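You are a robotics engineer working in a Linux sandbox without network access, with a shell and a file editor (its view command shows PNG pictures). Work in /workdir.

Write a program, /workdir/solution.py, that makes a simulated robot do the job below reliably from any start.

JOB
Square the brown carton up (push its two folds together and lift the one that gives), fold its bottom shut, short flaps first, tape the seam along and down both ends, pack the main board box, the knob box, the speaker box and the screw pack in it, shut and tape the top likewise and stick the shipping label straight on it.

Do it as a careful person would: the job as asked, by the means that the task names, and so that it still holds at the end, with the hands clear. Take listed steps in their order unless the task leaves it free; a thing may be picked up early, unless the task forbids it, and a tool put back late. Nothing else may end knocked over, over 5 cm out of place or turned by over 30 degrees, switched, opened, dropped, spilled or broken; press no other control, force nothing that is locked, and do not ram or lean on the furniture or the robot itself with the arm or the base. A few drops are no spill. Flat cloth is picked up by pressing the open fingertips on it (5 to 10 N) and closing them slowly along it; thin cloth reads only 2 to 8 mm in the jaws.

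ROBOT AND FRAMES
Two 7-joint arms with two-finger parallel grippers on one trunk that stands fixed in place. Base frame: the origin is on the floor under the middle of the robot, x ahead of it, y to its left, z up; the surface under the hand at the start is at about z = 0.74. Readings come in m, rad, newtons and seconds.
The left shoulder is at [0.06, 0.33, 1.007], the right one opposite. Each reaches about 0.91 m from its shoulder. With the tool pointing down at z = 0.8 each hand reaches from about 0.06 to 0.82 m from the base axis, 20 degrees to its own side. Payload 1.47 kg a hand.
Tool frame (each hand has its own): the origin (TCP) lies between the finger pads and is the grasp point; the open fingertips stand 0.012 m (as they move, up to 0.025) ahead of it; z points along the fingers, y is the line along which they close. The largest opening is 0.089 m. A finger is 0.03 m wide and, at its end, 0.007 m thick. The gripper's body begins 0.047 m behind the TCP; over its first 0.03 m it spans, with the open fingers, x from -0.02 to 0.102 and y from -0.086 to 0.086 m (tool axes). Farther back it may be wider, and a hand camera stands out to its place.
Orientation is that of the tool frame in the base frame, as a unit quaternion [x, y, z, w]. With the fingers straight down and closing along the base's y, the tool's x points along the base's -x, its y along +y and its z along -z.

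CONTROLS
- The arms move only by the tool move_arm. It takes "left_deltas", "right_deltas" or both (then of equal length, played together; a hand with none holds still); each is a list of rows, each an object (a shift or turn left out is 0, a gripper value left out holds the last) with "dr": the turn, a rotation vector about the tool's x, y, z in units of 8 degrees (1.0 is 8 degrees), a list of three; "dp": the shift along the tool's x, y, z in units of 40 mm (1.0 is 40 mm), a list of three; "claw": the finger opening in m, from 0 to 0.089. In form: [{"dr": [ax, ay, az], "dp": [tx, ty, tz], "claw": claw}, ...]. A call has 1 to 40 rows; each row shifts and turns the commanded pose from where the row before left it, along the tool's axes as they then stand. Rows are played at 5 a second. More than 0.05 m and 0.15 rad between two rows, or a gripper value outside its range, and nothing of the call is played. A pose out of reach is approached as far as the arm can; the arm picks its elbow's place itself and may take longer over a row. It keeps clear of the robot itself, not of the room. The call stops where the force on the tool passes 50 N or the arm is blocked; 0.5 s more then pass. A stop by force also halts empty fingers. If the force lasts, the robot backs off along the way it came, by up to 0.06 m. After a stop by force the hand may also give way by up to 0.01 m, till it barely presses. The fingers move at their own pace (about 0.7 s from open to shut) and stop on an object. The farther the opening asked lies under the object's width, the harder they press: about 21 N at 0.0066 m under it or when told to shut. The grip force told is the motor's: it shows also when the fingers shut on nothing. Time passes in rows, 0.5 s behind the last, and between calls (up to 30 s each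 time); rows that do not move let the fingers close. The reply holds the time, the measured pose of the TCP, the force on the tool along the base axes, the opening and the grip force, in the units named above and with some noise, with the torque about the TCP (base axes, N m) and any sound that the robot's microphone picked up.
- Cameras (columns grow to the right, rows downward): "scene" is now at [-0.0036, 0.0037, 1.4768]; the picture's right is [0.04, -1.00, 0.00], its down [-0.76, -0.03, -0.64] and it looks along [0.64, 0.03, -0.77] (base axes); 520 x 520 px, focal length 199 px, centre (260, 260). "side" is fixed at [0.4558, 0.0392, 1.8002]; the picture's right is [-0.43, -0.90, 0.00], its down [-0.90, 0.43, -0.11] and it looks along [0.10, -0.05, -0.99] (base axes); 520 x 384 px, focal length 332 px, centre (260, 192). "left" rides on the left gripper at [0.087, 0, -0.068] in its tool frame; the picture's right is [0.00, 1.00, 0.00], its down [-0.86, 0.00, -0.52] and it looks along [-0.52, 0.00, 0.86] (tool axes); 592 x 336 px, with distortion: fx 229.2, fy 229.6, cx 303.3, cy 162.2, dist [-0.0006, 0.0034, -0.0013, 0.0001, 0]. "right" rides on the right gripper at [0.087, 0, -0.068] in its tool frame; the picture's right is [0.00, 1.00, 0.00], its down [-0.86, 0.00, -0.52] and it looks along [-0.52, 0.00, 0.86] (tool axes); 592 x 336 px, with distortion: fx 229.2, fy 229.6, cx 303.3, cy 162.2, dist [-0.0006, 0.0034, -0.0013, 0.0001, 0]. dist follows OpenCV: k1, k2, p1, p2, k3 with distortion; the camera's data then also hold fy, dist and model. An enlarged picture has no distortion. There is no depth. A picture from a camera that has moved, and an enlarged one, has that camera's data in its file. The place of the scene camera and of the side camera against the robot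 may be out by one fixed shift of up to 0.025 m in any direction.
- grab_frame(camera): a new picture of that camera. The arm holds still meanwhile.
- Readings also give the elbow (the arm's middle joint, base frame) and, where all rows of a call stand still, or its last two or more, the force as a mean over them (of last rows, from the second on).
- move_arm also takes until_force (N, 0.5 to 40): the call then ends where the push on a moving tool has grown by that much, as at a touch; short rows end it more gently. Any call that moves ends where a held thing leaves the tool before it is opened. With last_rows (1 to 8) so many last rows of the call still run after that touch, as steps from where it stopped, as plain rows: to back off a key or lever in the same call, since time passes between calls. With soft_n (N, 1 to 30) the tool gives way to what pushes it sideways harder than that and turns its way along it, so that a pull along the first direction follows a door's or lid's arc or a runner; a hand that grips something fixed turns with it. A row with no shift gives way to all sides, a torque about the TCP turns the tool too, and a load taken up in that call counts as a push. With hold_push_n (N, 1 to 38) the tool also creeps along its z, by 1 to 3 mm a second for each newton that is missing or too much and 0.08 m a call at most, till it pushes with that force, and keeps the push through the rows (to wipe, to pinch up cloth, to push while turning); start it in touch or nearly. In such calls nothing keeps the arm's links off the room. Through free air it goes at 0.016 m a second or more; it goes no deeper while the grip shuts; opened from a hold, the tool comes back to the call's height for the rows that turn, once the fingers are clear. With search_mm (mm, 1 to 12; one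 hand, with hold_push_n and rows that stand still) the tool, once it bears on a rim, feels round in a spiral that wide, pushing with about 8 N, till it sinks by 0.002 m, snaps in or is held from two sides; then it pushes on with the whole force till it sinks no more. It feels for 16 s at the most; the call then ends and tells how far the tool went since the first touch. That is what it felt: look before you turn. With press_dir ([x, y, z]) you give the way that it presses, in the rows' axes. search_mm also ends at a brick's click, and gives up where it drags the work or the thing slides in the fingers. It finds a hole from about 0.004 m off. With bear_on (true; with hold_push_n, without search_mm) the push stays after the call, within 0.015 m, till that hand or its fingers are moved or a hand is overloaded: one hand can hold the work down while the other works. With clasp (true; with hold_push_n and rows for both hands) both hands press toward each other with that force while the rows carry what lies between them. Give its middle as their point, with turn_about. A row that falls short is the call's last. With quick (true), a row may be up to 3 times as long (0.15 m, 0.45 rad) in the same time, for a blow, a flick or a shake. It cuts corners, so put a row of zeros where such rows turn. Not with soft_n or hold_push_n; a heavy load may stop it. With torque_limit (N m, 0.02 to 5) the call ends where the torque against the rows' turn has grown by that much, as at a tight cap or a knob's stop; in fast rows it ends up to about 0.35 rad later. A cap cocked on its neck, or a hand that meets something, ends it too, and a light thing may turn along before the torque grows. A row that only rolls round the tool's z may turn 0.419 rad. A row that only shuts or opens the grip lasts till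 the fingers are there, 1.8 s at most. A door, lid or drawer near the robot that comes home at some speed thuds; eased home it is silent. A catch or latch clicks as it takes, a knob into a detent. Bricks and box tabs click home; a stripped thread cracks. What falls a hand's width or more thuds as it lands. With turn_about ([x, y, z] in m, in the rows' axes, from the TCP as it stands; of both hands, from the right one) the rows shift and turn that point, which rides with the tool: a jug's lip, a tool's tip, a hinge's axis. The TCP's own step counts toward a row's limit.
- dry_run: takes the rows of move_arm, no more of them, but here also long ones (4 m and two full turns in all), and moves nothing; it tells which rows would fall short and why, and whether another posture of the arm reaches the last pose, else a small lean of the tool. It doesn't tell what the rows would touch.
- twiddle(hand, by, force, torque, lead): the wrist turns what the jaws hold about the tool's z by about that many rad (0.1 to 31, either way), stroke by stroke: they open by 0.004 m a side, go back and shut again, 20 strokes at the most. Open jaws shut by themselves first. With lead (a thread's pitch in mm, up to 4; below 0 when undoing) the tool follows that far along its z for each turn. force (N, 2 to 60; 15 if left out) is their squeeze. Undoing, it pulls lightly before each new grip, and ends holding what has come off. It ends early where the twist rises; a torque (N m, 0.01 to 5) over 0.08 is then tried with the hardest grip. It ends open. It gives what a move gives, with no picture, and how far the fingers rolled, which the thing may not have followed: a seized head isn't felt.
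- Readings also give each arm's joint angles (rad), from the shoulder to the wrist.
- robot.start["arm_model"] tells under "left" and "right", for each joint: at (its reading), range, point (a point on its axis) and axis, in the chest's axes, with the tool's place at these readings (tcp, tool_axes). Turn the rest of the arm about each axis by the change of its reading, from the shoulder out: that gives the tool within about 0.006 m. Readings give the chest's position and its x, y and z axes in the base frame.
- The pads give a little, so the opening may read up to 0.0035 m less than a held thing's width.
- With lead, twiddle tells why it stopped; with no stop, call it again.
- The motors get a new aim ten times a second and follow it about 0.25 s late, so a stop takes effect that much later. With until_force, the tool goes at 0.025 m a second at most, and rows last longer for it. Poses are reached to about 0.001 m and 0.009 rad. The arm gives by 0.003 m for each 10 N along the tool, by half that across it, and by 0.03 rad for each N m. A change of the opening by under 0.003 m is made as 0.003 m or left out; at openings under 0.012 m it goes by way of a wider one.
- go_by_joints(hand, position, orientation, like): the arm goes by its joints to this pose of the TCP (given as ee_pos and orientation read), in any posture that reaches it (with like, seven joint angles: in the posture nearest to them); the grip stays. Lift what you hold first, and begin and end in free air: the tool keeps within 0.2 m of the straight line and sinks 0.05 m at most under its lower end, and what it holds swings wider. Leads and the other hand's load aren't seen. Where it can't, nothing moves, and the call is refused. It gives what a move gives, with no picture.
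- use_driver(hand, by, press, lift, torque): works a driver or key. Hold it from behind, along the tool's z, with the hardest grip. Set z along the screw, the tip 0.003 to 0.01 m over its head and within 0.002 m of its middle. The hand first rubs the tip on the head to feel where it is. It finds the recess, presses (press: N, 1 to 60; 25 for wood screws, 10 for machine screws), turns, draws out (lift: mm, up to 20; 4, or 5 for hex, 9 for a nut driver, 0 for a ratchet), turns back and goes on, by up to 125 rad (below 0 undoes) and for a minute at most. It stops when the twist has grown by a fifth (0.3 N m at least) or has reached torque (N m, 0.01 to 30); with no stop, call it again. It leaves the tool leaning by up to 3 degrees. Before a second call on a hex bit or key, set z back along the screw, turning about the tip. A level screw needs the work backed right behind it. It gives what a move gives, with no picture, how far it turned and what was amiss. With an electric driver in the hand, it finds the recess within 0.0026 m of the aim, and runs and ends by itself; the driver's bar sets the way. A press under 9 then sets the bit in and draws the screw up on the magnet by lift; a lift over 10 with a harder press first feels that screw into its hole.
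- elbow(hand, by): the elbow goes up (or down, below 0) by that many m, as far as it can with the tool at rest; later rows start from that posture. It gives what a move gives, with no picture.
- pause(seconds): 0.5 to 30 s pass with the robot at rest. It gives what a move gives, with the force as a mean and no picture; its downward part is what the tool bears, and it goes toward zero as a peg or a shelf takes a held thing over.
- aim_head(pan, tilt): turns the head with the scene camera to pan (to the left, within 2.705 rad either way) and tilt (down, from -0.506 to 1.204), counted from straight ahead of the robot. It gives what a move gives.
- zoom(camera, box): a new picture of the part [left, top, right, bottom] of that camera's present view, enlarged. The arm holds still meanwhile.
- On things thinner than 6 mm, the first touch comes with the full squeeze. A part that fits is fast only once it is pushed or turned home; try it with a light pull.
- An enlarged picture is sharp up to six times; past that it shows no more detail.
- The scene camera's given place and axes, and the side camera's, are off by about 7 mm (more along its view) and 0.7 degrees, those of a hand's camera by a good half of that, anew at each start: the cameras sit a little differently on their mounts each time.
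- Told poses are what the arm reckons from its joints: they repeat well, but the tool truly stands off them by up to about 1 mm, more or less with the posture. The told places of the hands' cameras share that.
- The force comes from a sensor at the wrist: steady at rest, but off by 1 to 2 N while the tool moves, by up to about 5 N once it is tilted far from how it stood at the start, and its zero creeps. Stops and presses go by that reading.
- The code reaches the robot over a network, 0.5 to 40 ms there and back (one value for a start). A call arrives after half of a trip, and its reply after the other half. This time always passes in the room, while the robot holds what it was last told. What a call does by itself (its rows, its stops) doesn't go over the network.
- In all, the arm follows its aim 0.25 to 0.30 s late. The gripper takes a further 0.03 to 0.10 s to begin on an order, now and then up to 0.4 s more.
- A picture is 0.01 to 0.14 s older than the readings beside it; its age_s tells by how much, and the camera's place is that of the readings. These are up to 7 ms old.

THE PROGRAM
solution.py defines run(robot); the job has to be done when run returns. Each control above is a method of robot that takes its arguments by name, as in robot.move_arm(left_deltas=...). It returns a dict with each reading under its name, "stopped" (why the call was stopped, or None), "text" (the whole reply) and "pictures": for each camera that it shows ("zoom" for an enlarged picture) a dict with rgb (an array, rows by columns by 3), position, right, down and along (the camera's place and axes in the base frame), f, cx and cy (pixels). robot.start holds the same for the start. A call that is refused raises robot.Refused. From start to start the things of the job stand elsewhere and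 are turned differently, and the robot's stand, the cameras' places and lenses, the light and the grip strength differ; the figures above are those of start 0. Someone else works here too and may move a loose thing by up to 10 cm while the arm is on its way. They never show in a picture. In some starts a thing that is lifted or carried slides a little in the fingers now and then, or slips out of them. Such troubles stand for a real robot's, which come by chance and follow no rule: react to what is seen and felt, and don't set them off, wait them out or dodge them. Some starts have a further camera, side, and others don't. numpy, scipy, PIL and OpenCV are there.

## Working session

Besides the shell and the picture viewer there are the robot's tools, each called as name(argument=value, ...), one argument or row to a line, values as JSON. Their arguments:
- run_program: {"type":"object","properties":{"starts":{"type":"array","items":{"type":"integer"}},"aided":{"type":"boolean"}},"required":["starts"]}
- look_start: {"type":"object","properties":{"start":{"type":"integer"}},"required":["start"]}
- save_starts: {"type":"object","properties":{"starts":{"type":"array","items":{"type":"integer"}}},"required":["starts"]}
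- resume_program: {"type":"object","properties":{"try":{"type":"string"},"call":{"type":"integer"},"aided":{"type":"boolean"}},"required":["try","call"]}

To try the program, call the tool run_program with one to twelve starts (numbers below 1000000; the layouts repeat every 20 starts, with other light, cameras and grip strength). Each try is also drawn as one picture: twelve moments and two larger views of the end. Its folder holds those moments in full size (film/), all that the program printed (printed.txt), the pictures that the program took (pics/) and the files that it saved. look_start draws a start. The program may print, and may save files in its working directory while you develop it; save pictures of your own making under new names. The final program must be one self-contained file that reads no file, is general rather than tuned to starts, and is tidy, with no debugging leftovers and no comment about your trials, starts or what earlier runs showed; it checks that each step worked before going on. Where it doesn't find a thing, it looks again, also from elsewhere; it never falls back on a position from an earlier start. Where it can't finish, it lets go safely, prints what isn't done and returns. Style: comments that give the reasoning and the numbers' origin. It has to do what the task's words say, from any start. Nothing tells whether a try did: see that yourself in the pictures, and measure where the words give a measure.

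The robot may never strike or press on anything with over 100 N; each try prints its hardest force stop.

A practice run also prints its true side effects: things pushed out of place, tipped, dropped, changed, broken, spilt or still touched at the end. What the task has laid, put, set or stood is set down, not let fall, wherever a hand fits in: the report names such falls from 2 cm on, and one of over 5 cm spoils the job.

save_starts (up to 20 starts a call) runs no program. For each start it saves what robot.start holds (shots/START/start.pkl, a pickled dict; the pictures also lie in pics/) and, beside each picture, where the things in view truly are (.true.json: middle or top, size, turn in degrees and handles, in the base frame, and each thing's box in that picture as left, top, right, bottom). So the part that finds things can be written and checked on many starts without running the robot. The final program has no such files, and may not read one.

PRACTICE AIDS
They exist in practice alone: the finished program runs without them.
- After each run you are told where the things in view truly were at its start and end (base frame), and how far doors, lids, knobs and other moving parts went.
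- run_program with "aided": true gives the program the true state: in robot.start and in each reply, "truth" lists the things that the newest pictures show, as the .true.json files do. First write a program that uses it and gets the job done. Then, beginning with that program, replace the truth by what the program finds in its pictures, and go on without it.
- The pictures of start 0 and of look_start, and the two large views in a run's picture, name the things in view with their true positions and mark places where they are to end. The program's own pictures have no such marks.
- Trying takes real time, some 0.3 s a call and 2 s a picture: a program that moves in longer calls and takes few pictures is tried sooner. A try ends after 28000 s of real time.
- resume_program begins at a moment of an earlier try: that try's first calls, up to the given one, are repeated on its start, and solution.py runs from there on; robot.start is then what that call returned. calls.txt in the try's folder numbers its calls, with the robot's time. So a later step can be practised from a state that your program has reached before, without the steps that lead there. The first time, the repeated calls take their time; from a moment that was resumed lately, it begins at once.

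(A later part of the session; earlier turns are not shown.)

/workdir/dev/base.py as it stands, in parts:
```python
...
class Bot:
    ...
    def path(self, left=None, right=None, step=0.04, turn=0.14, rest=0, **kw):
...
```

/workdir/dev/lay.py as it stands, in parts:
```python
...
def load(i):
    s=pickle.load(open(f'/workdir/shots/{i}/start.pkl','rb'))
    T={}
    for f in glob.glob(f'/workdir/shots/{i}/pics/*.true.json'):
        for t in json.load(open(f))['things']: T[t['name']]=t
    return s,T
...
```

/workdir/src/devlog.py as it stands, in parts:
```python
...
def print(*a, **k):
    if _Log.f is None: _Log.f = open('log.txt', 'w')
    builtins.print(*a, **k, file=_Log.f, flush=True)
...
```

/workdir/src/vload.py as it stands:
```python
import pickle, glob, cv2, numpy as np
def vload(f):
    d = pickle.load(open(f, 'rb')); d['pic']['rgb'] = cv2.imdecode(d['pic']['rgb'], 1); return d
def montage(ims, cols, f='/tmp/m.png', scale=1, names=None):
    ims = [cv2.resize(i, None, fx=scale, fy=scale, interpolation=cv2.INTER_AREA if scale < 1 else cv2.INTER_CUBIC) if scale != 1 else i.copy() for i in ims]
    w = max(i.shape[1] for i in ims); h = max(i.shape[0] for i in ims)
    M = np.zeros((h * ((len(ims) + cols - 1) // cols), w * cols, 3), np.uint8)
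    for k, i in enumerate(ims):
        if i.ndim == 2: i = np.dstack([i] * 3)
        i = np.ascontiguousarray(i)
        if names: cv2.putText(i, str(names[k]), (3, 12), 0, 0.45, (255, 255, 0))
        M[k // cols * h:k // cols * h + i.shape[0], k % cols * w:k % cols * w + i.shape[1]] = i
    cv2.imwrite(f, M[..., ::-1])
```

View /tmp/m.png

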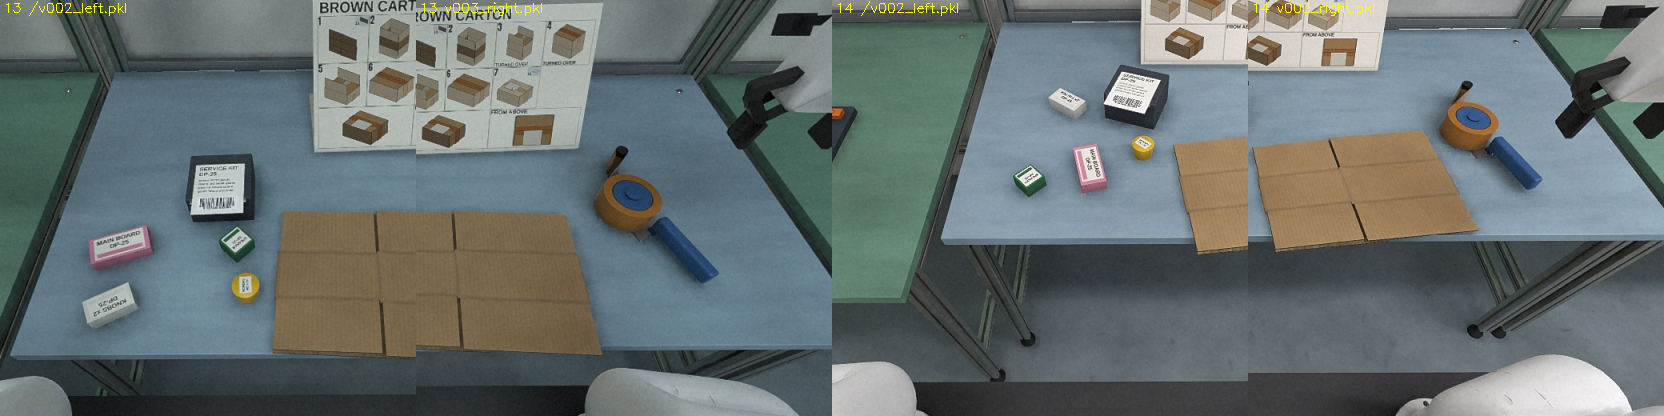

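View /tmp/m2.png

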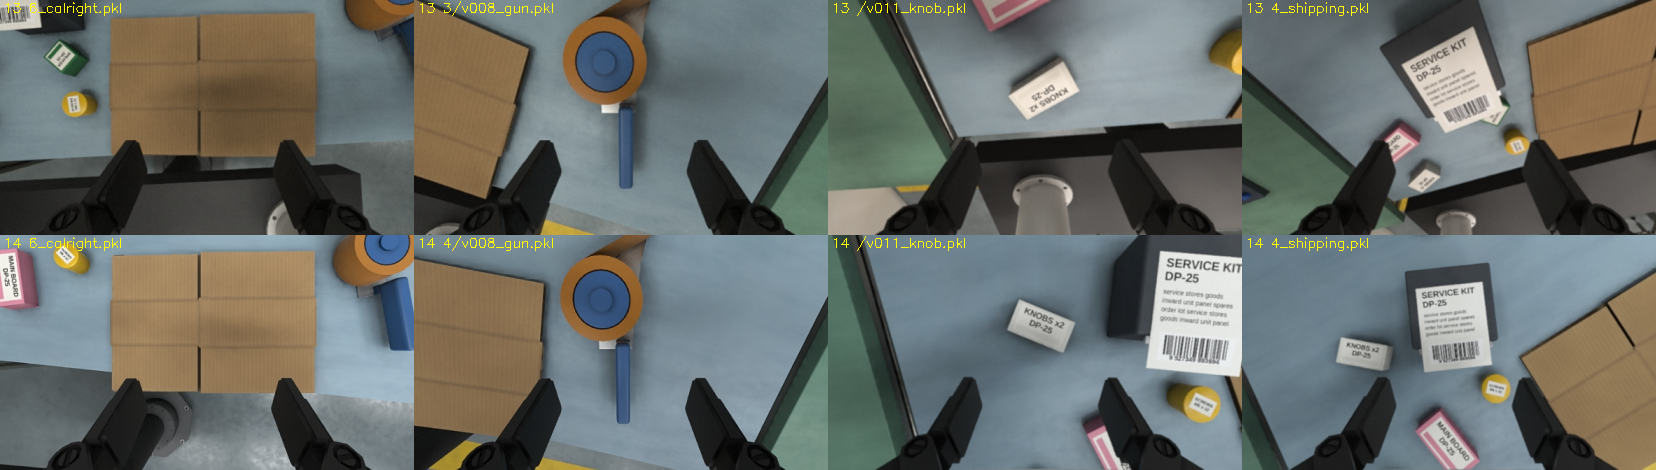

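View /tmp/m3.png

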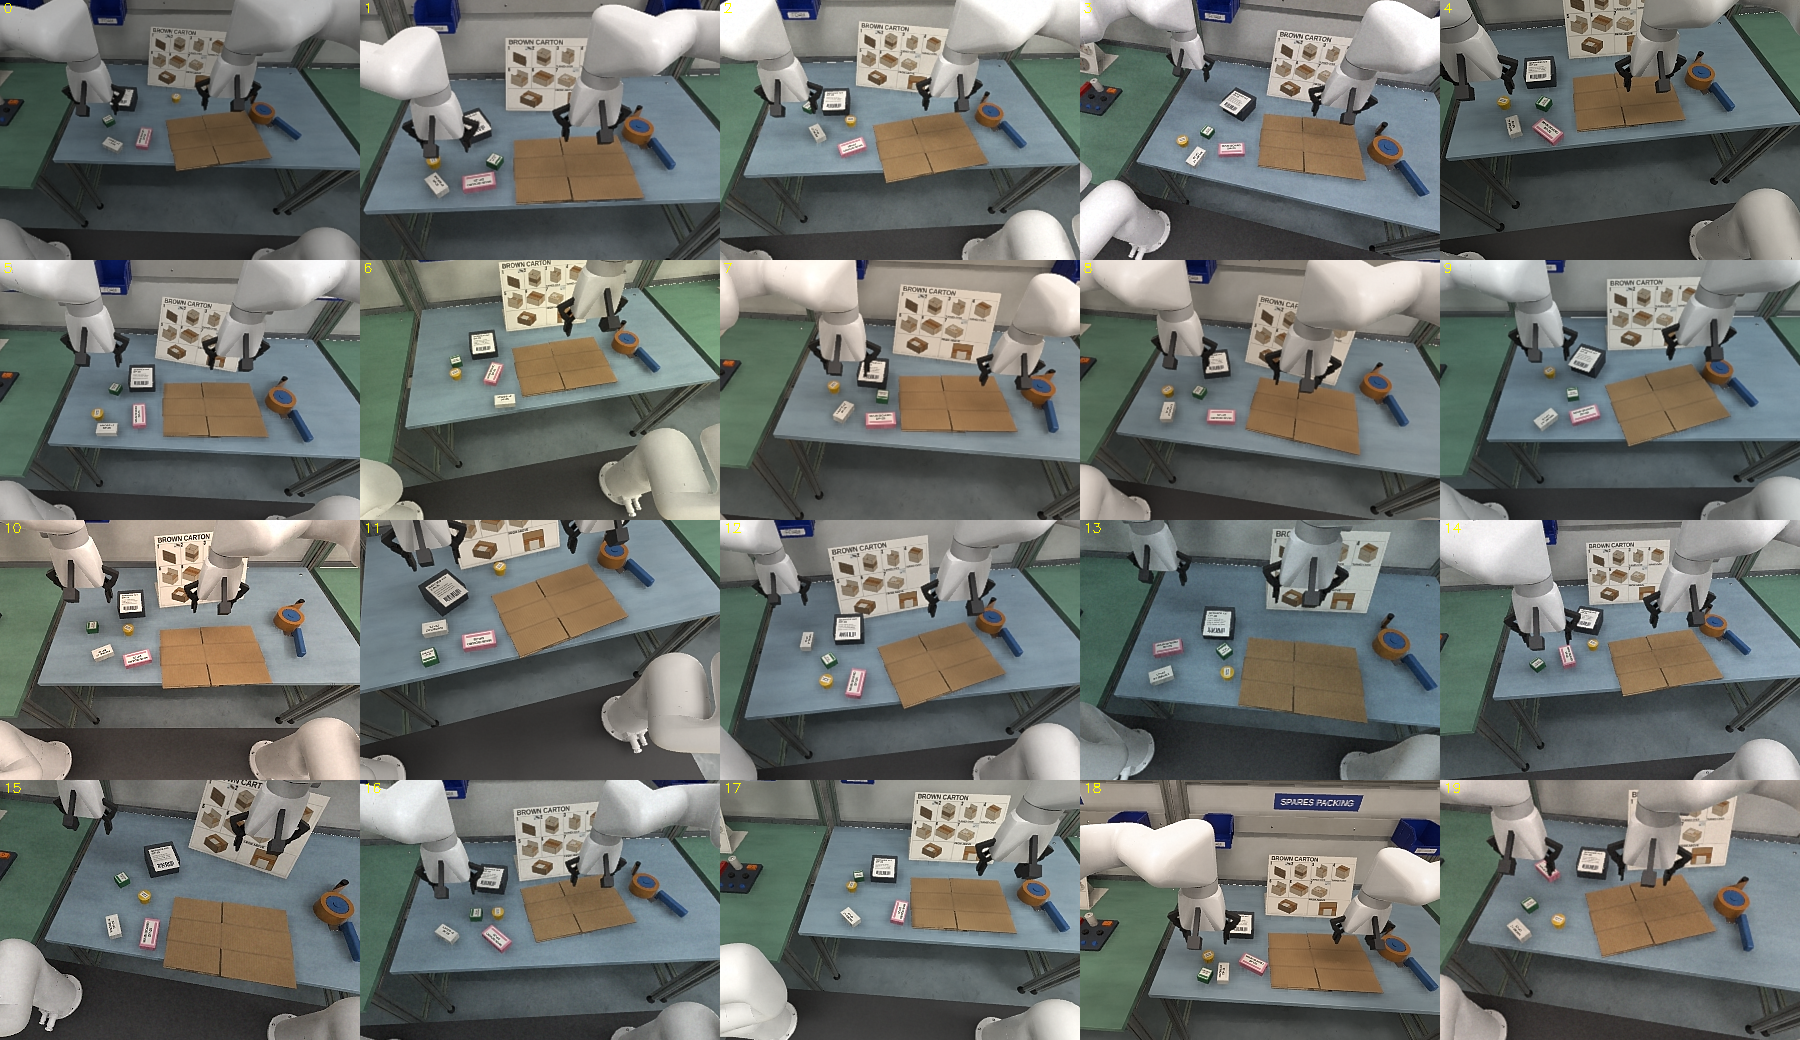

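```bash
cd /workdir/src; cat > c1.py <<'EOF'
from vload import *
def feat(rgb):
    L = np.log(cv2.GaussianBlur(rgb.astype(np.float32), (0, 0), 0.7) + 4)
    return np.dstack([L[..., 0] - L[..., 2], L[..., 1] - (L[..., 0] + L[..., 2]) / 2, L.mean(2)])
ims = []
for s, k in ((0, 1), (13, 2), (0, 5), (13, 13), (14, 7), (14, 10)):
    f = sorted(glob.glob('../runs/030_start%d/v*.pkl' % s))[k]; d = vload(f); rgb = d['pic']['rgb']
    if rgb.shape[0] == 520: rgb = rgb[:336]
    F = feat(rgb)
    m = (F[..., 0] < -0.05) & (F[..., 0] > -0.5) & (F[..., 2] > 4.3)
    t = np.median(F[m], 0); print(f, t)
    F = F - t
    ims += [rgb, np.clip(F[..., 0] * 128 + 80, 0, 255).astype(np.uint8), np.clip(F[..., 1] * 250 + 128, 0, 255).astype(np.uint8)]
montage(ims, 3, scale=0.9)
print(d['truth'])
EOF
python3 c1.py
```

```text
../runs/030_start0/v002_left.pkl [-0.22788382  0.03893161  4.595718  ]
../runs/030_start13/v003_right.pkl [-0.30682015  0.05474401  4.740573  ]
../runs/030_start0/v006_calright.pkl [-0.19396114  0.02977419  4.7535186 ]
../runs/030_start13/v014_shipping.pkl [-0.12573195  0.02791786  4.8139043 ]
../runs/030_start14/v008_gun.pkl [-0.21578598  0.03379488  4.9659934 ]
../runs/030_start14/v011_knob.pkl [-0.2398696   0.03962994  4.8460884 ]
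[{'name': 'brown carton', 'centre': [0.537, -0.222, 0.742], 'size': [0.23, 0.096, 0.004], 'yaw': -84.0, 'tilt': 0, 'foot_top_z': [0.74, 0.743]}, {'name': 'main board box', 'centre': [0.588, 0.084, 0.753], 'size': [0.052, 0.105, 0.026], 'yaw': 103.0, 'tilt': 0, 'foot_top_z': [0.74, 0.766]}, {'name': 'brown carton inside', 'top': [0.495, -0.226, 0.833], 'size': [0.218, 0.168], 'yaw': -84.0}, {'name': 'knob box', 'centre': [0.786, 0.145, 0.754], 'size': [0.042, 0.078, 0.028], 'yaw': 144.0, 'tilt': 0, 'foot_top_z': [0.74, 0.768]}, {'name': 'speaker box', 'centre': [0.553, 0.203, 0.755], 'size': [0.046, 0.046, 0.03], 'yaw': 44.0, 'tilt': 0, 'foot_top_z': [0.74, 0.77]}, {'name': 'screw pack', 'centre': [0.639, -0.029, 0.756], 'size': [0.046, 0.046, 0.033], 'yaw': -130.0, 'tilt': 0, 'foot_top_z': [0.74, 0.773]}, {'name': 'shipping label', 'centre': [0.753, -0.007, 0.815], 'size': [0.092, 0.114, 0.0], 'yaw': -110.0, 'tilt': 0, 'foot_top_z': [0.814, 0.816]}, {'name': 'label feeder', 'centre': [0.778, -0.016, 0.777], 'size': [0.12, 0.118, 0.075], 'yaw': -110.0, 'tilt': 0, 'foot_top_z': [0.74, 0.815]}, {'name': 'brown carton back bottom flap', 'centre': [0.462, -0.411, 0.752], 'handles': [[0.429, -0.452, 0.752]], 'moves': 'turns', 'axis': [0.1, -0.99, 0.0], 'pivot': [0.507, -0.406, 0.752], 'now': 0.0, 'shut_open': [90.0, 0.0]}, {'name': 'brown carton right bottom flap', 'centre': [0.469, -0.435, 0.745], 'handles': [[0.428, -0.41, 0.744]], 'moves': 'turns', 'axis': [-0.1, 0.99, -0.03], 'pivot': [0.514, -0.431, 0.745], 'now': -0.0, 'shut_open': [90.0, 0.0]}, {'name': 'brown carton left top flap', 'centre': [0.624, -0.188, 0.749], 'handles': [[0.661, -0.184, 0.749]], 'moves': 'turns', 'axis': [-0.1, 0.99, -0.03], 'pivot': [0.578, -0.193, 0.749], 'now': 0.0, 'shut_open': [90.0, 0.0]},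 {'name': 'brown carton back wall', 'centre': [0.555, -0.401, 0.752], 'moves': 'turns', 'axis': [-0.99, -0.1, 0.0], 'pivot': [0.567, -0.515, 0.75], 'now': 178.0, 'shut_open': [90.0, 0.0]}, {'name': 'brown carton front top flap', 'centre': [0.63, -0.212, 0.742], 'handles': [[0.667, -0.209, 0.742]], 'moves': 'turns', 'axis': [0.1, -0.99, 0.0], 'pivot': [0.585, -0.217, 0.742], 'now': 0.0, 'shut_open': [90.0, 0.0]}, {'name': 'brown carton right wall', 'centre': [0.558, -0.426, 0.745], 'moves': 'turns', 'axis': [-0.99, -0.1, 0.0], 'pivot': [0.549, -0.336, 0.743], 'now': 2.0, 'shut_open': [90.0, 0.0]}, {'name': 'foam bin', 'centre': [1.063, 0.17, 1.103], 'size': [0.135, 0.177, 0.1], 'yaw': -90.0, 'tilt': 1, 'foot_top_z': [1.052, 1.154]}, {'name': 'brown carton left wall', 'centre': [0.534, -0.197, 0.749], 'moves': 'turns', 'axis': [-0.99, -0.1, 0.0], 'pivot': [0.544, -0.287, 0.75], 'now': 2.0, 'shut_open': [90.0, 0.0]}]
```

View /tmp/m.png

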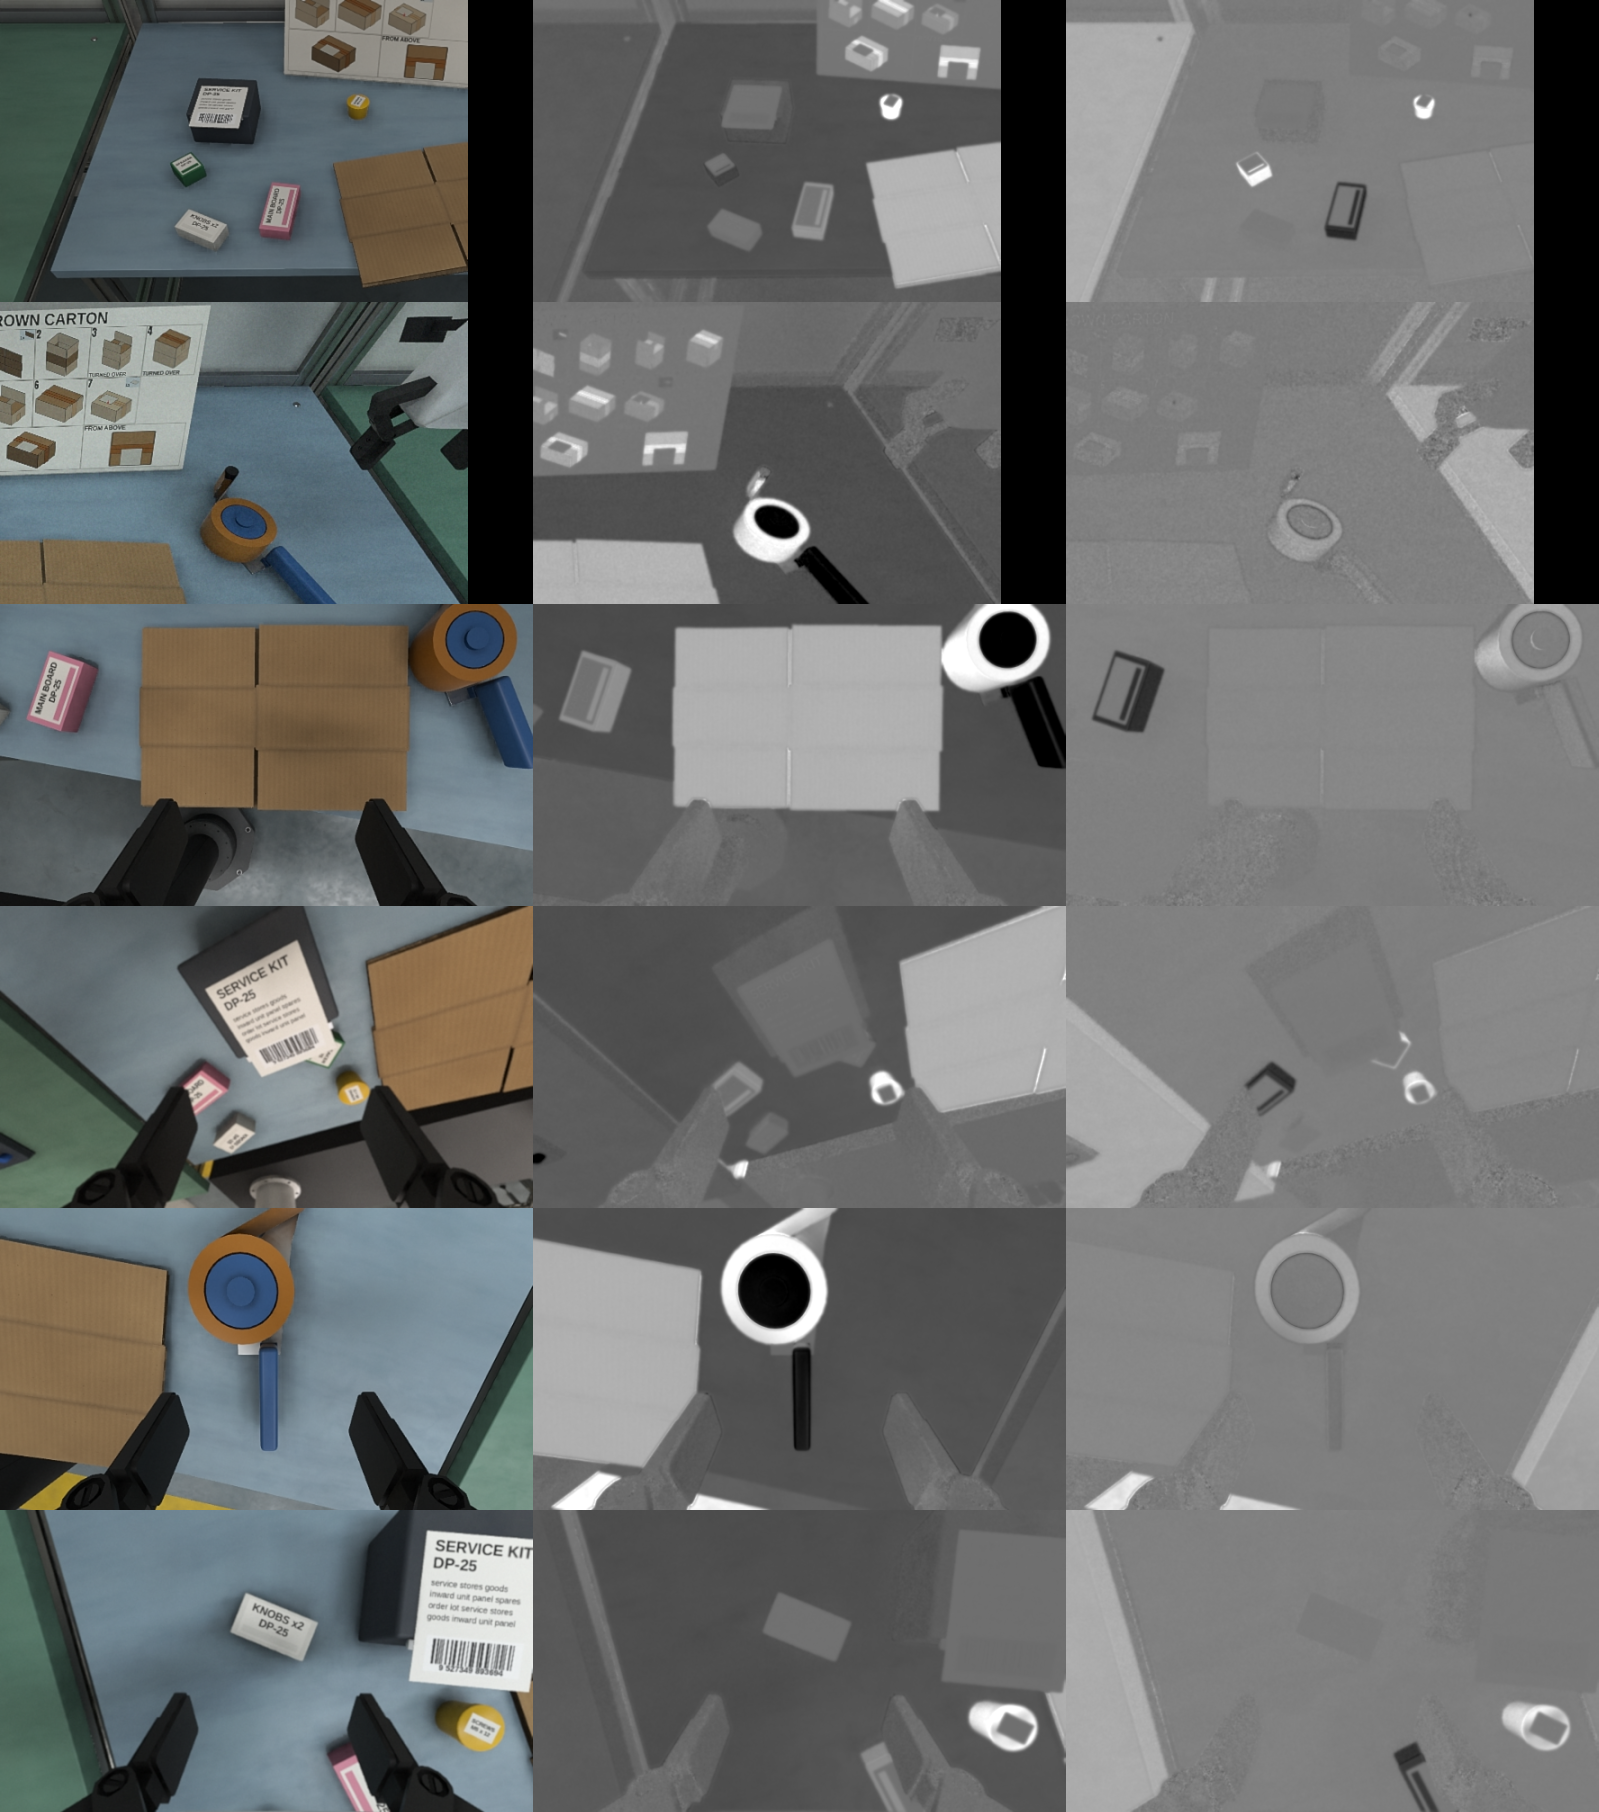

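```bash
cd /workdir/src; cat > c2.py <<'EOF'
from vload import *
np.set_printoptions(precision=2, suppress=True, linewidth=200)
def feat(rgb):
    L = np.log(cv2.GaussianBlur(rgb.astype(np.float32), (0, 0), 0.7) + 4)
    return np.dstack([L[..., 0] - L[..., 2], L[..., 1] - (L[..., 0] + L[..., 2]) / 2, L.mean(2)])
from scipy.cluster.vq import kmeans2
for s in (0, 13, 14):
  for k in (1, 2, 7, 8, 9, 10, 11, 12, 13):
    f = sorted(glob.glob('../runs/030_start%d/v*.pkl' % s))[k]; d = vload(f); pic = d['pic']
    F = feat(pic['rgb'])
    m = (F[..., 0] < -0.05) & (F[..., 0] > -0.5) & (F[..., 2] > 4.3)
    t = np.median(F[m], 0); F = F - t
    a, g, l = F.transpose(2, 0, 1)
    def med(m):
        m = cv2.erode(m.astype(np.uint8), np.ones((3, 3))) > 0
        return np.median(F[m], 0) if m.sum() > 20 else None
    print(s, f[-14:-4], t, 'cart', med((a > .6) & (a < 1.1) & (abs(g) < .1)), 'pink', med((g < -.15) & (a > .3)), 'green', med((g > .35) & (a < .5)), 'yel', med((g > .35) & (a > 1.2)),
      'blue', med(a < -.4), 'roll', med((a > 1.2) & (g < .3)), 'white', med((a > .15) & (a < .45) & (l > .2)), 'feed', med((l < -.6) & (l > -1.4) & (a < .2) & (a > -.2)))
EOF
python3 c2.py | cut -c1-330; python3 - <<'EOF'
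import sys; sys.path.insert(0,'/workdir/src')
from vload import *
import math
for s in (0,13,14):
    d=vload(sorted(glob.glob('/workdir/runs/030_start%d/v*.pkl'%s))[5]); T={t['name']:t for t in d['truth']}
    c=T['brown carton']; a=math.radians(c['yaw']+90); ex=np.array([math.cos(a),math.sin(a),0]); ey=np.array([-ex[1],ex[0],0]); o=np.array(c['centre'])
    for n,t in sorted(T.items()):
        if 'pivot' in t and s==13: print(n,[round(float((np.array(t[k])-o)@e),3) for k in ('centre','pivot') for e in (ex,ey)],t['centre'][2],t['pivot'][2],t['now'])
EOF
```

```text
0 /v002_left [-0.23  0.04  4.57] cart [ 0.78  0.02 -0.12] pink [ 0.51 -0.32  0.01] green [-0.1  0.5 -0.9] yel [ 1.87  0.56 -0.51] blue None roll [ 1.29  0.04 -0.53] white [ 0.29 -0.02  0.41] feed [ 0.09  0.01 -0.81]
0 v003_right [-0.22  0.04  4.55] cart [ 0.77  0.03 -0.11] pink None green None yel None blue [-0.72  0.01 -0.49] roll [ 1.46  0.15 -0.6 ] white [ 0.24 -0.03  0.44] feed [ 0.08  0.01 -0.74]
0 0/v008_gun [-0.21  0.03  4.74] cart [ 0.77  0.03 -0.18] pink None green None yel [ 1.38  0.39 -0.03] blue [-0.55 -0.03 -0.43] roll [ 1.42  0.14 -0.47] white [ 0.21 -0.03  0.44] feed [ 0.05  0.01 -1.27]
0 09_calleft [-0.18  0.03  4.76] cart [ 0.73  0.03 -0.1 ] pink [ 0.47 -0.31 -0.17] green [-0.11  0.46 -0.76] yel None blue [-0.68 -0.01 -0.33] roll [ 1.39  0.14 -0.72] white [ 0.24 -0.02  0.43] feed [ 0.16 -0.01 -0.87]
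0 /v010_main [-0.21  0.03  4.79] cart [ 0.75  0.02 -0.09] pink [ 0.49 -0.29  0.14] green [-0.08  0.46 -1.  ] yel [1.39 0.39 0.02] blue None roll None white [ 0.26 -0.02  0.5 ] feed [-0.06  0.43 -0.9 ]
0 /v011_knob [-0.2   0.03  4.82] cart [ 0.72  0.03 -1.23] pink [ 0.47 -0.3   0.21] green [-0.06  0.43 -0.96] yel [ 1.4   0.4  -0.03] blue None roll None white [ 0.25 -0.02  0.45] feed [ 0.04  0.17 -0.81]
0 12_speaker [-0.2   0.03  4.78] cart [ 0.74  0.02 -0.18] pink [ 0.45 -0.31 -0.53] green [-0.05  0.45 -0.91] yel [ 1.38  0.39 -0.02] blue None roll None white [ 0.24 -0.02  0.48] feed [ 0.04  0.16 -0.89]
0 v013_screw [-0.22  0.03  4.77] cart [ 0.76  0.03 -0.13] pink None green None yel [ 1.97  0.62 -0.29] blue None roll None white [ 0.28 -0.02  0.35] feed [ 0.05 -0.03 -1.13]
0 4_shipping [-0.2   0.03  4.76] cart [ 0.75  0.03 -0.15] pink [ 0.44 -0.28 -0.23] green [-0.08  0.47 -1.23] yel [ 1.61  0.47 -0.55] blue None roll None white [ 0.25 -0.02  0.42] feed [ 0.09 -0.01 -0.8 ]
13 /v002_left [-0.3   0.06  4.75] cart [ 0.76  0.02 -0.12] pink [ 0.5  -0.32 -0.1 ] green [-0.11  0.48 -0.93] yel [ 2.01  0.64 -0.2 ] blue None roll None white [ 0.29 -0.02  0.45] feed [ 0.08  0.01 -0.8 ]
13 v003_right [-0.31  0.05  4.77] cart [ 0.77  0.02 -0.18] pink None green None yel None blue [-0.66  0.01 -0.62] roll [ 1.33  0.12 -0.53] white [ 0.29 -0.02  0.41] feed [ 0.08  0.05 -0.86]
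13 3/v008_gun [-0.16  0.05  4.85] cart [ 0.77  0.03 -0.17] pink None green None yel None blue [-0.53 -0.03 -0.4 ] roll [ 1.4   0.14 -0.38] white [ 0.21 -0.03  0.5 ] feed [ 0.06  0.15 -0.88]
13 09_calleft [-0.13  0.03  4.82] cart [ 0.77  0.03 -0.22] pink [ 0.5  -0.32 -0.26] green [-0.05  0.48 -1.03] yel [ 1.83  0.56 -0.33] blue None roll [ 1.22  0.1  -0.7 ] white [ 0.26 -0.02  0.34] feed [ 0.05 -0.02 -1.02]
13 /v010_main [-0.12  0.03  4.77] cart [ 0.74  0.03 -0.07] pink [ 0.48 -0.29  0.07] green [-0.04  0.43 -1.09] yel [ 1.38  0.4  -0.76] blue None roll None white [ 0.24 -0.02  0.46] feed [ 0.05  0.01 -1.05]
13 /v011_knob [-0.1   0.03  5.03] cart [ 0.72  0.03 -0.28] pink [ 0.51 -0.32 -0.33] green None yel [ 1.33  0.39 -0.84] blue None roll None white [ 0.22 -0.02  0.39] feed [ 0.15 -0.02 -0.89]
13 12_speaker [-0.12  0.03  4.87] cart [ 0.75  0.03 -0.14] pink [ 0.48 -0.3  -0.39] green [ 0.02  0.41 -1.31] yel [ 1.57  0.45 -0.47] blue None roll None white [ 0.25 -0.02  0.33] feed [ 0.1  -0.02 -1.01]
13 v013_screw [-0.12  0.03  4.81] cart [ 0.76  0.03 -0.1 ] pink [ 0.48 -0.32 -0.11] green [-0.02  0.47 -0.95] yel [ 1.81  0.55 -0.26] blue None roll None white [ 0.25 -0.02  0.29] feed [ 0.02  0.01 -0.91]
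13 4_shipping [-0.13  0.03  4.81] cart [ 0.75  0.03 -0.09] pink [ 0.47 -0.31 -0.39] green None yel [ 1.46  0.41 -0.89] blue [-0.9  -0.06 -0.8 ] roll None white [ 0.23 -0.02  0.53] feed [ 0.11 -0.01 -0.9 ]
14 /v002_left [-0.16  0.03  4.74] cart [0.68 0.03 0.13] pink [ 0.43 -0.31  0.21] green [-0.14  0.46 -0.65] yel [ 1.63  0.5  -0.22] blue None roll [ 1.7   0.11 -0.16] white [ 0.2  -0.03  0.6 ] feed [ 0.04 -0.01 -0.73]
14 v003_right [-0.17  0.03  4.85] cart [ 0.7   0.03 -0.03] pink None green None yel None blue [-0.7   0.   -0.44] roll [ 1.3   0.13 -0.48] white [ 0.19 -0.03  0.5 ] feed [ 0.14 -0.01 -0.71]
14 4/v008_gun [-0.22  0.03  4.97] cart [ 0.75  0.03 -0.28] pink None green None yel [ 1.42  0.41 -0.29] blue [-0.58 -0.02 -0.53] roll [ 1.38  0.15 -0.47] white [ 0.2  -0.03  0.29] feed [ 0.03  0.18 -0.94]
14 09_calleft [-0.21  0.04  4.83] cart [ 0.72  0.03 -0.12] pink [ 0.46 -0.32 -0.2 ] green [-0.11  0.46 -0.96] yel [ 1.63  0.49 -0.19] blue None roll [ 1.27  0.12 -0.49] white [ 0.25 -0.03  0.5 ] feed [ 0.15 -0.   -0.96]
14 /v010_main [-0.22  0.04  4.82] cart [0.72 0.03 0.  ] pink [ 0.47 -0.3   0.11] green [-0.13  0.47 -1.25] yel [ 1.39  0.4  -0.06] blue None roll None white [ 0.25 -0.02  0.5 ] feed [ 0.1   0.01 -1.15]
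14 /v011_knob [-0.24  0.04  4.85] cart [ 0.73  0.03 -0.06] pink [ 0.46 -0.28  0.22] green None yel [ 1.55  0.43 -0.5 ] blue None roll [1.23 0.28 0.1 ] white [ 0.24 -0.03  0.59] feed [ 0.04 -0.   -1.15]
14 12_speaker [-0.21  0.04  4.82] cart None pink [ 0.45 -0.29  0.31] green [-0.07  0.43 -0.94] yel [ 1.38  0.4  -0.06] blue None roll None white [ 0.23 -0.03  0.56] feed [ 0.04  0.12 -0.84]
14 v013_screw [-0.24  0.04  4.79] cart [ 0.75  0.03 -0.01] pink [ 0.5  -0.32 -0.21] green None yel [1.41 0.39 0.04] blue None roll None white [ 0.25 -0.02  0.55] feed [ 0.12 -0.02 -1.06]
14 4_shipping [-0.25  0.04  4.85] cart [ 0.75  0.03 -0.07] pink [ 0.49 -0.3   0.11] green None yel [ 1.73  0.51 -0.22] blue None roll None white [ 0.26 -0.03  0.47] feed [ 0.1  -0.01 -0.89]
brown carton back bottom flap [-0.094, -0.18, -0.048, -0.18] 0.752 0.752 0.0
brown carton back top flap [0.095, -0.179, 0.048, -0.18] 0.752 0.752 0.0
brown carton back wall [0.0, -0.18, 0.0, -0.294] 0.752 0.75 178.0
brown carton front bottom flap [-0.094, 0.0, -0.048, 0.0] 0.742 0.742 0.0
brown carton front top flap [0.094, -0.0, 0.048, 0.001] 0.742 0.742 0.0
brown carton left bottom flap [-0.09, 0.025, -0.044, 0.025] 0.749 0.749 0.0
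brown carton left top flap [0.09, 0.026, 0.044, 0.025] 0.749 0.749 0.0
brown carton left wall [-0.0, 0.025, 0.0, -0.065] 0.749 0.75 2.0
```

```bash
cd /workdir; python3 - <<'EOF'
import json,glob,pickle,numpy as np
names=set()
for i in range(20):
    s=pickle.load(open(f'shots/{i}/start.pkl','rb'))
    T={}
    for f in glob.glob(f'shots/{i}/pics/*.true.json'):
        for t in json.load(open(f))['things']: T[t['name']]=t; names.add(t['name'])
    L=[t for n,t in T.items() if 'leaf' in n or 'stand' in n or 'instr' in n]
    print(i,[(t['name'],t.get('centre'),t.get('size'),t.get('yaw')) for t in L], np.round(s['pictures']['left']['dist'],3), round(s['pictures']['left']['f'],1), s['pictures']['left']['rgb'].shape, s['pictures']['scene']['f'])
print([n for n in names if 'carton' not in n]); print(s['pictures']['left']['right'], s['pictures']['left']['position'])
EOF
grep -h -i -m3 "leaflet\|stand" runs/030_start0/printed.txt runs/0*_start10/printed.txt | cut -c1-300 | head; python3 -c "
import sys; sys.path.insert(0,'src')
from vload import *
for s in (0,13,14):
  for f in sorted(glob.glob('runs/030_start%d/v*.pkl'%s)):
    for t in vload(f)['truth']:
      if 'carton' not in t['name'] and t['name'].split()[-1] not in ('box','pack','label','feeder','bin'): print(s,f[-14:],t)
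" | cut -c1-260 | head
```

```text
0 [] [-0.001  0.003 -0.001  0.     0.   ] 229.2 (336, 592, 3) 198.7
1 [] [-0.001  0.003 -0.001  0.     0.   ] 229.2 (336, 592, 3) 263.2
2 [] [-0.001  0.003 -0.001  0.     0.   ] 229.2 (336, 592, 3) 212.1
3 [] [-0.001  0.003 -0.001  0.     0.   ] 229.2 (336, 592, 3) 199.2
4 [] [-0.001  0.003 -0.001  0.     0.   ] 229.2 (336, 592, 3) 236.8
5 [] [-0.001  0.003 -0.001  0.     0.   ] 229.2 (336, 592, 3) 202.1
6 [] [-0.001  0.003 -0.001  0.     0.   ] 229.2 (336, 592, 3) 209.2
7 [] [-0.001  0.003 -0.001  0.     0.   ] 229.2 (336, 592, 3) 245.6
8 [] [-0.001  0.003 -0.001  0.     0.   ] 229.2 (336, 592, 3) 216.6
9 [] [-0.001  0.003 -0.001  0.     0.   ] 229.2 (336, 592, 3) 217.7
10 [] [-0.001  0.003 -0.001  0.     0.   ] 229.2 (336, 592, 3) 204.1
11 [] [-0.001  0.003 -0.001  0.     0.   ] 229.2 (336, 592, 3) 247.1
12 [] [-0.001  0.003 -0.001  0.     0.   ] 229.2 (336, 592, 3) 227.1
13 [] [-0.001  0.003 -0.001  0.     0.   ] 229.2 (336, 592, 3) 220.2
14 [] [-0.001  0.003 -0.001  0.     0.   ] 229.2 (336, 592, 3) 218.3
15 [] [-0.001  0.003 -0.001  0.     0.   ] 229.2 (336, 592, 3) 228.1
16 [] [-0.001  0.003 -0.001  0.     0.   ] 229.2 (336, 592, 3) 219.1
17 [] [-0.001  0.003 -0.001  0.     0.   ] 229.2 (336, 592, 3) 207.1
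18 [] [-0.001  0.003 -0.001  0.     0.   ] 229.2 (336, 592, 3) 211.3
19 [] [-0.001  0.003 -0.001  0.     0.   ] 229.2 (336, 592, 3) 242.7
['blue tape gun', 'foam bin', 'label feeder', 'pad board', 'knob box', 'end bar', 'screw pack', 'main board box', 'speaker box', 'shipping label']
[-1.3e-03  1.0e+00 -3.0e-04] [0.3093 0.2403 1.1146]
0 0/v007_gun.pkl {'name': 'blue tape gun', 'centre': [0.67, -0.502, 0.769], 'size': [0.307, 0.125, 0.058], 'yaw': 31.0, 'tilt': 0, 'foot_top_z': [0.74, 0.798], 'handles': [[0.599, -0.566, 0.769]]}
0 0/v008_gun.pkl {'name': 'blue tape gun', 'centre': [0.67, -0.502, 0.769], 'size': [0.307, 0.125, 0.058], 'yaw': 31.0, 'tilt': 0, 'foot_top_z': [0.74, 0.798], 'handles': [[0.599, -0.566, 0.769]]}
0 v013_screw.pkl {'name': 'leaflet', 'centre': [1.004, -0.124, 0.873], 'size': [0.42, 0.193, 0.265], 'yaw': -97.0, 'tilt': 0, 'foot_top_z': [0.74, 1.005]}
13 v001_whole.pkl {'name': 'blue tape gun', 'centre': [0.47, -0.523, 0.769], 'size': [0.307, 0.125, 0.058], 'yaw': 20.0, 'tilt': 0, 'foot_top_z': [0.74, 0.798], 'handles': [[0.389, -0.571, 0.769]]}
13 /v002_left.pkl {'name': 'blue tape gun', 'centre': [0.47, -0.523, 0.769], 'size': [0.307, 0.125, 0.058], 'yaw': 20.0, 'tilt': 0, 'foot_top_z': [0.74, 0.798], 'handles': [[0.389, -0.571, 0.769]]}
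13 v003_right.pkl {'name': 'blue tape gun', 'centre': [0.47, -0.523, 0.769], 'size': [0.307, 0.125, 0.058], 'yaw': 20.0, 'tilt': 0, 'foot_top_z': [0.74, 0.798], 'handles': [[0.389, -0.571, 0.769]]}
13 /v004_flat.pkl {'name': 'blue tape gun', 'centre': [0.47, -0.523, 0.769], 'size': [0.307, 0.125, 0.058], 'yaw': 20.0, 'tilt': 0, 'foot_top_z': [0.74, 0.798], 'handles': [[0.389, -0.571, 0.769]]}
13 3/v007_gun.pkl {'name': 'blue tape gun', 'centre': [0.47, -0.523, 0.769], 'size': [0.307, 0.125, 0.058], 'yaw': 20.0, 'tilt': 0, 'foot_top_z': [0.74, 0.798], 'handles': [[0.389, -0.571, 0.769]]}
13 3/v008_gun.pkl {'name': 'blue tape gun', 'centre': [0.47, -0.523, 0.769], 'size': [0.307, 0.125, 0.058], 'yaw': 20.0, 'tilt': 0, 'foot_top_z': [0.74, 0.798], 'handles': [[0.389, -0.571, 0.769]]}
13 3/v008_gun.pkl {'name': 'leaflet', 'centre': [0.762, -0.248, 0.873], 'size': [0.42, 0.193, 0.265], 'yaw': -88.0, 'tilt': 0, 'foot_top_z': [0.74, 1.005]}
```

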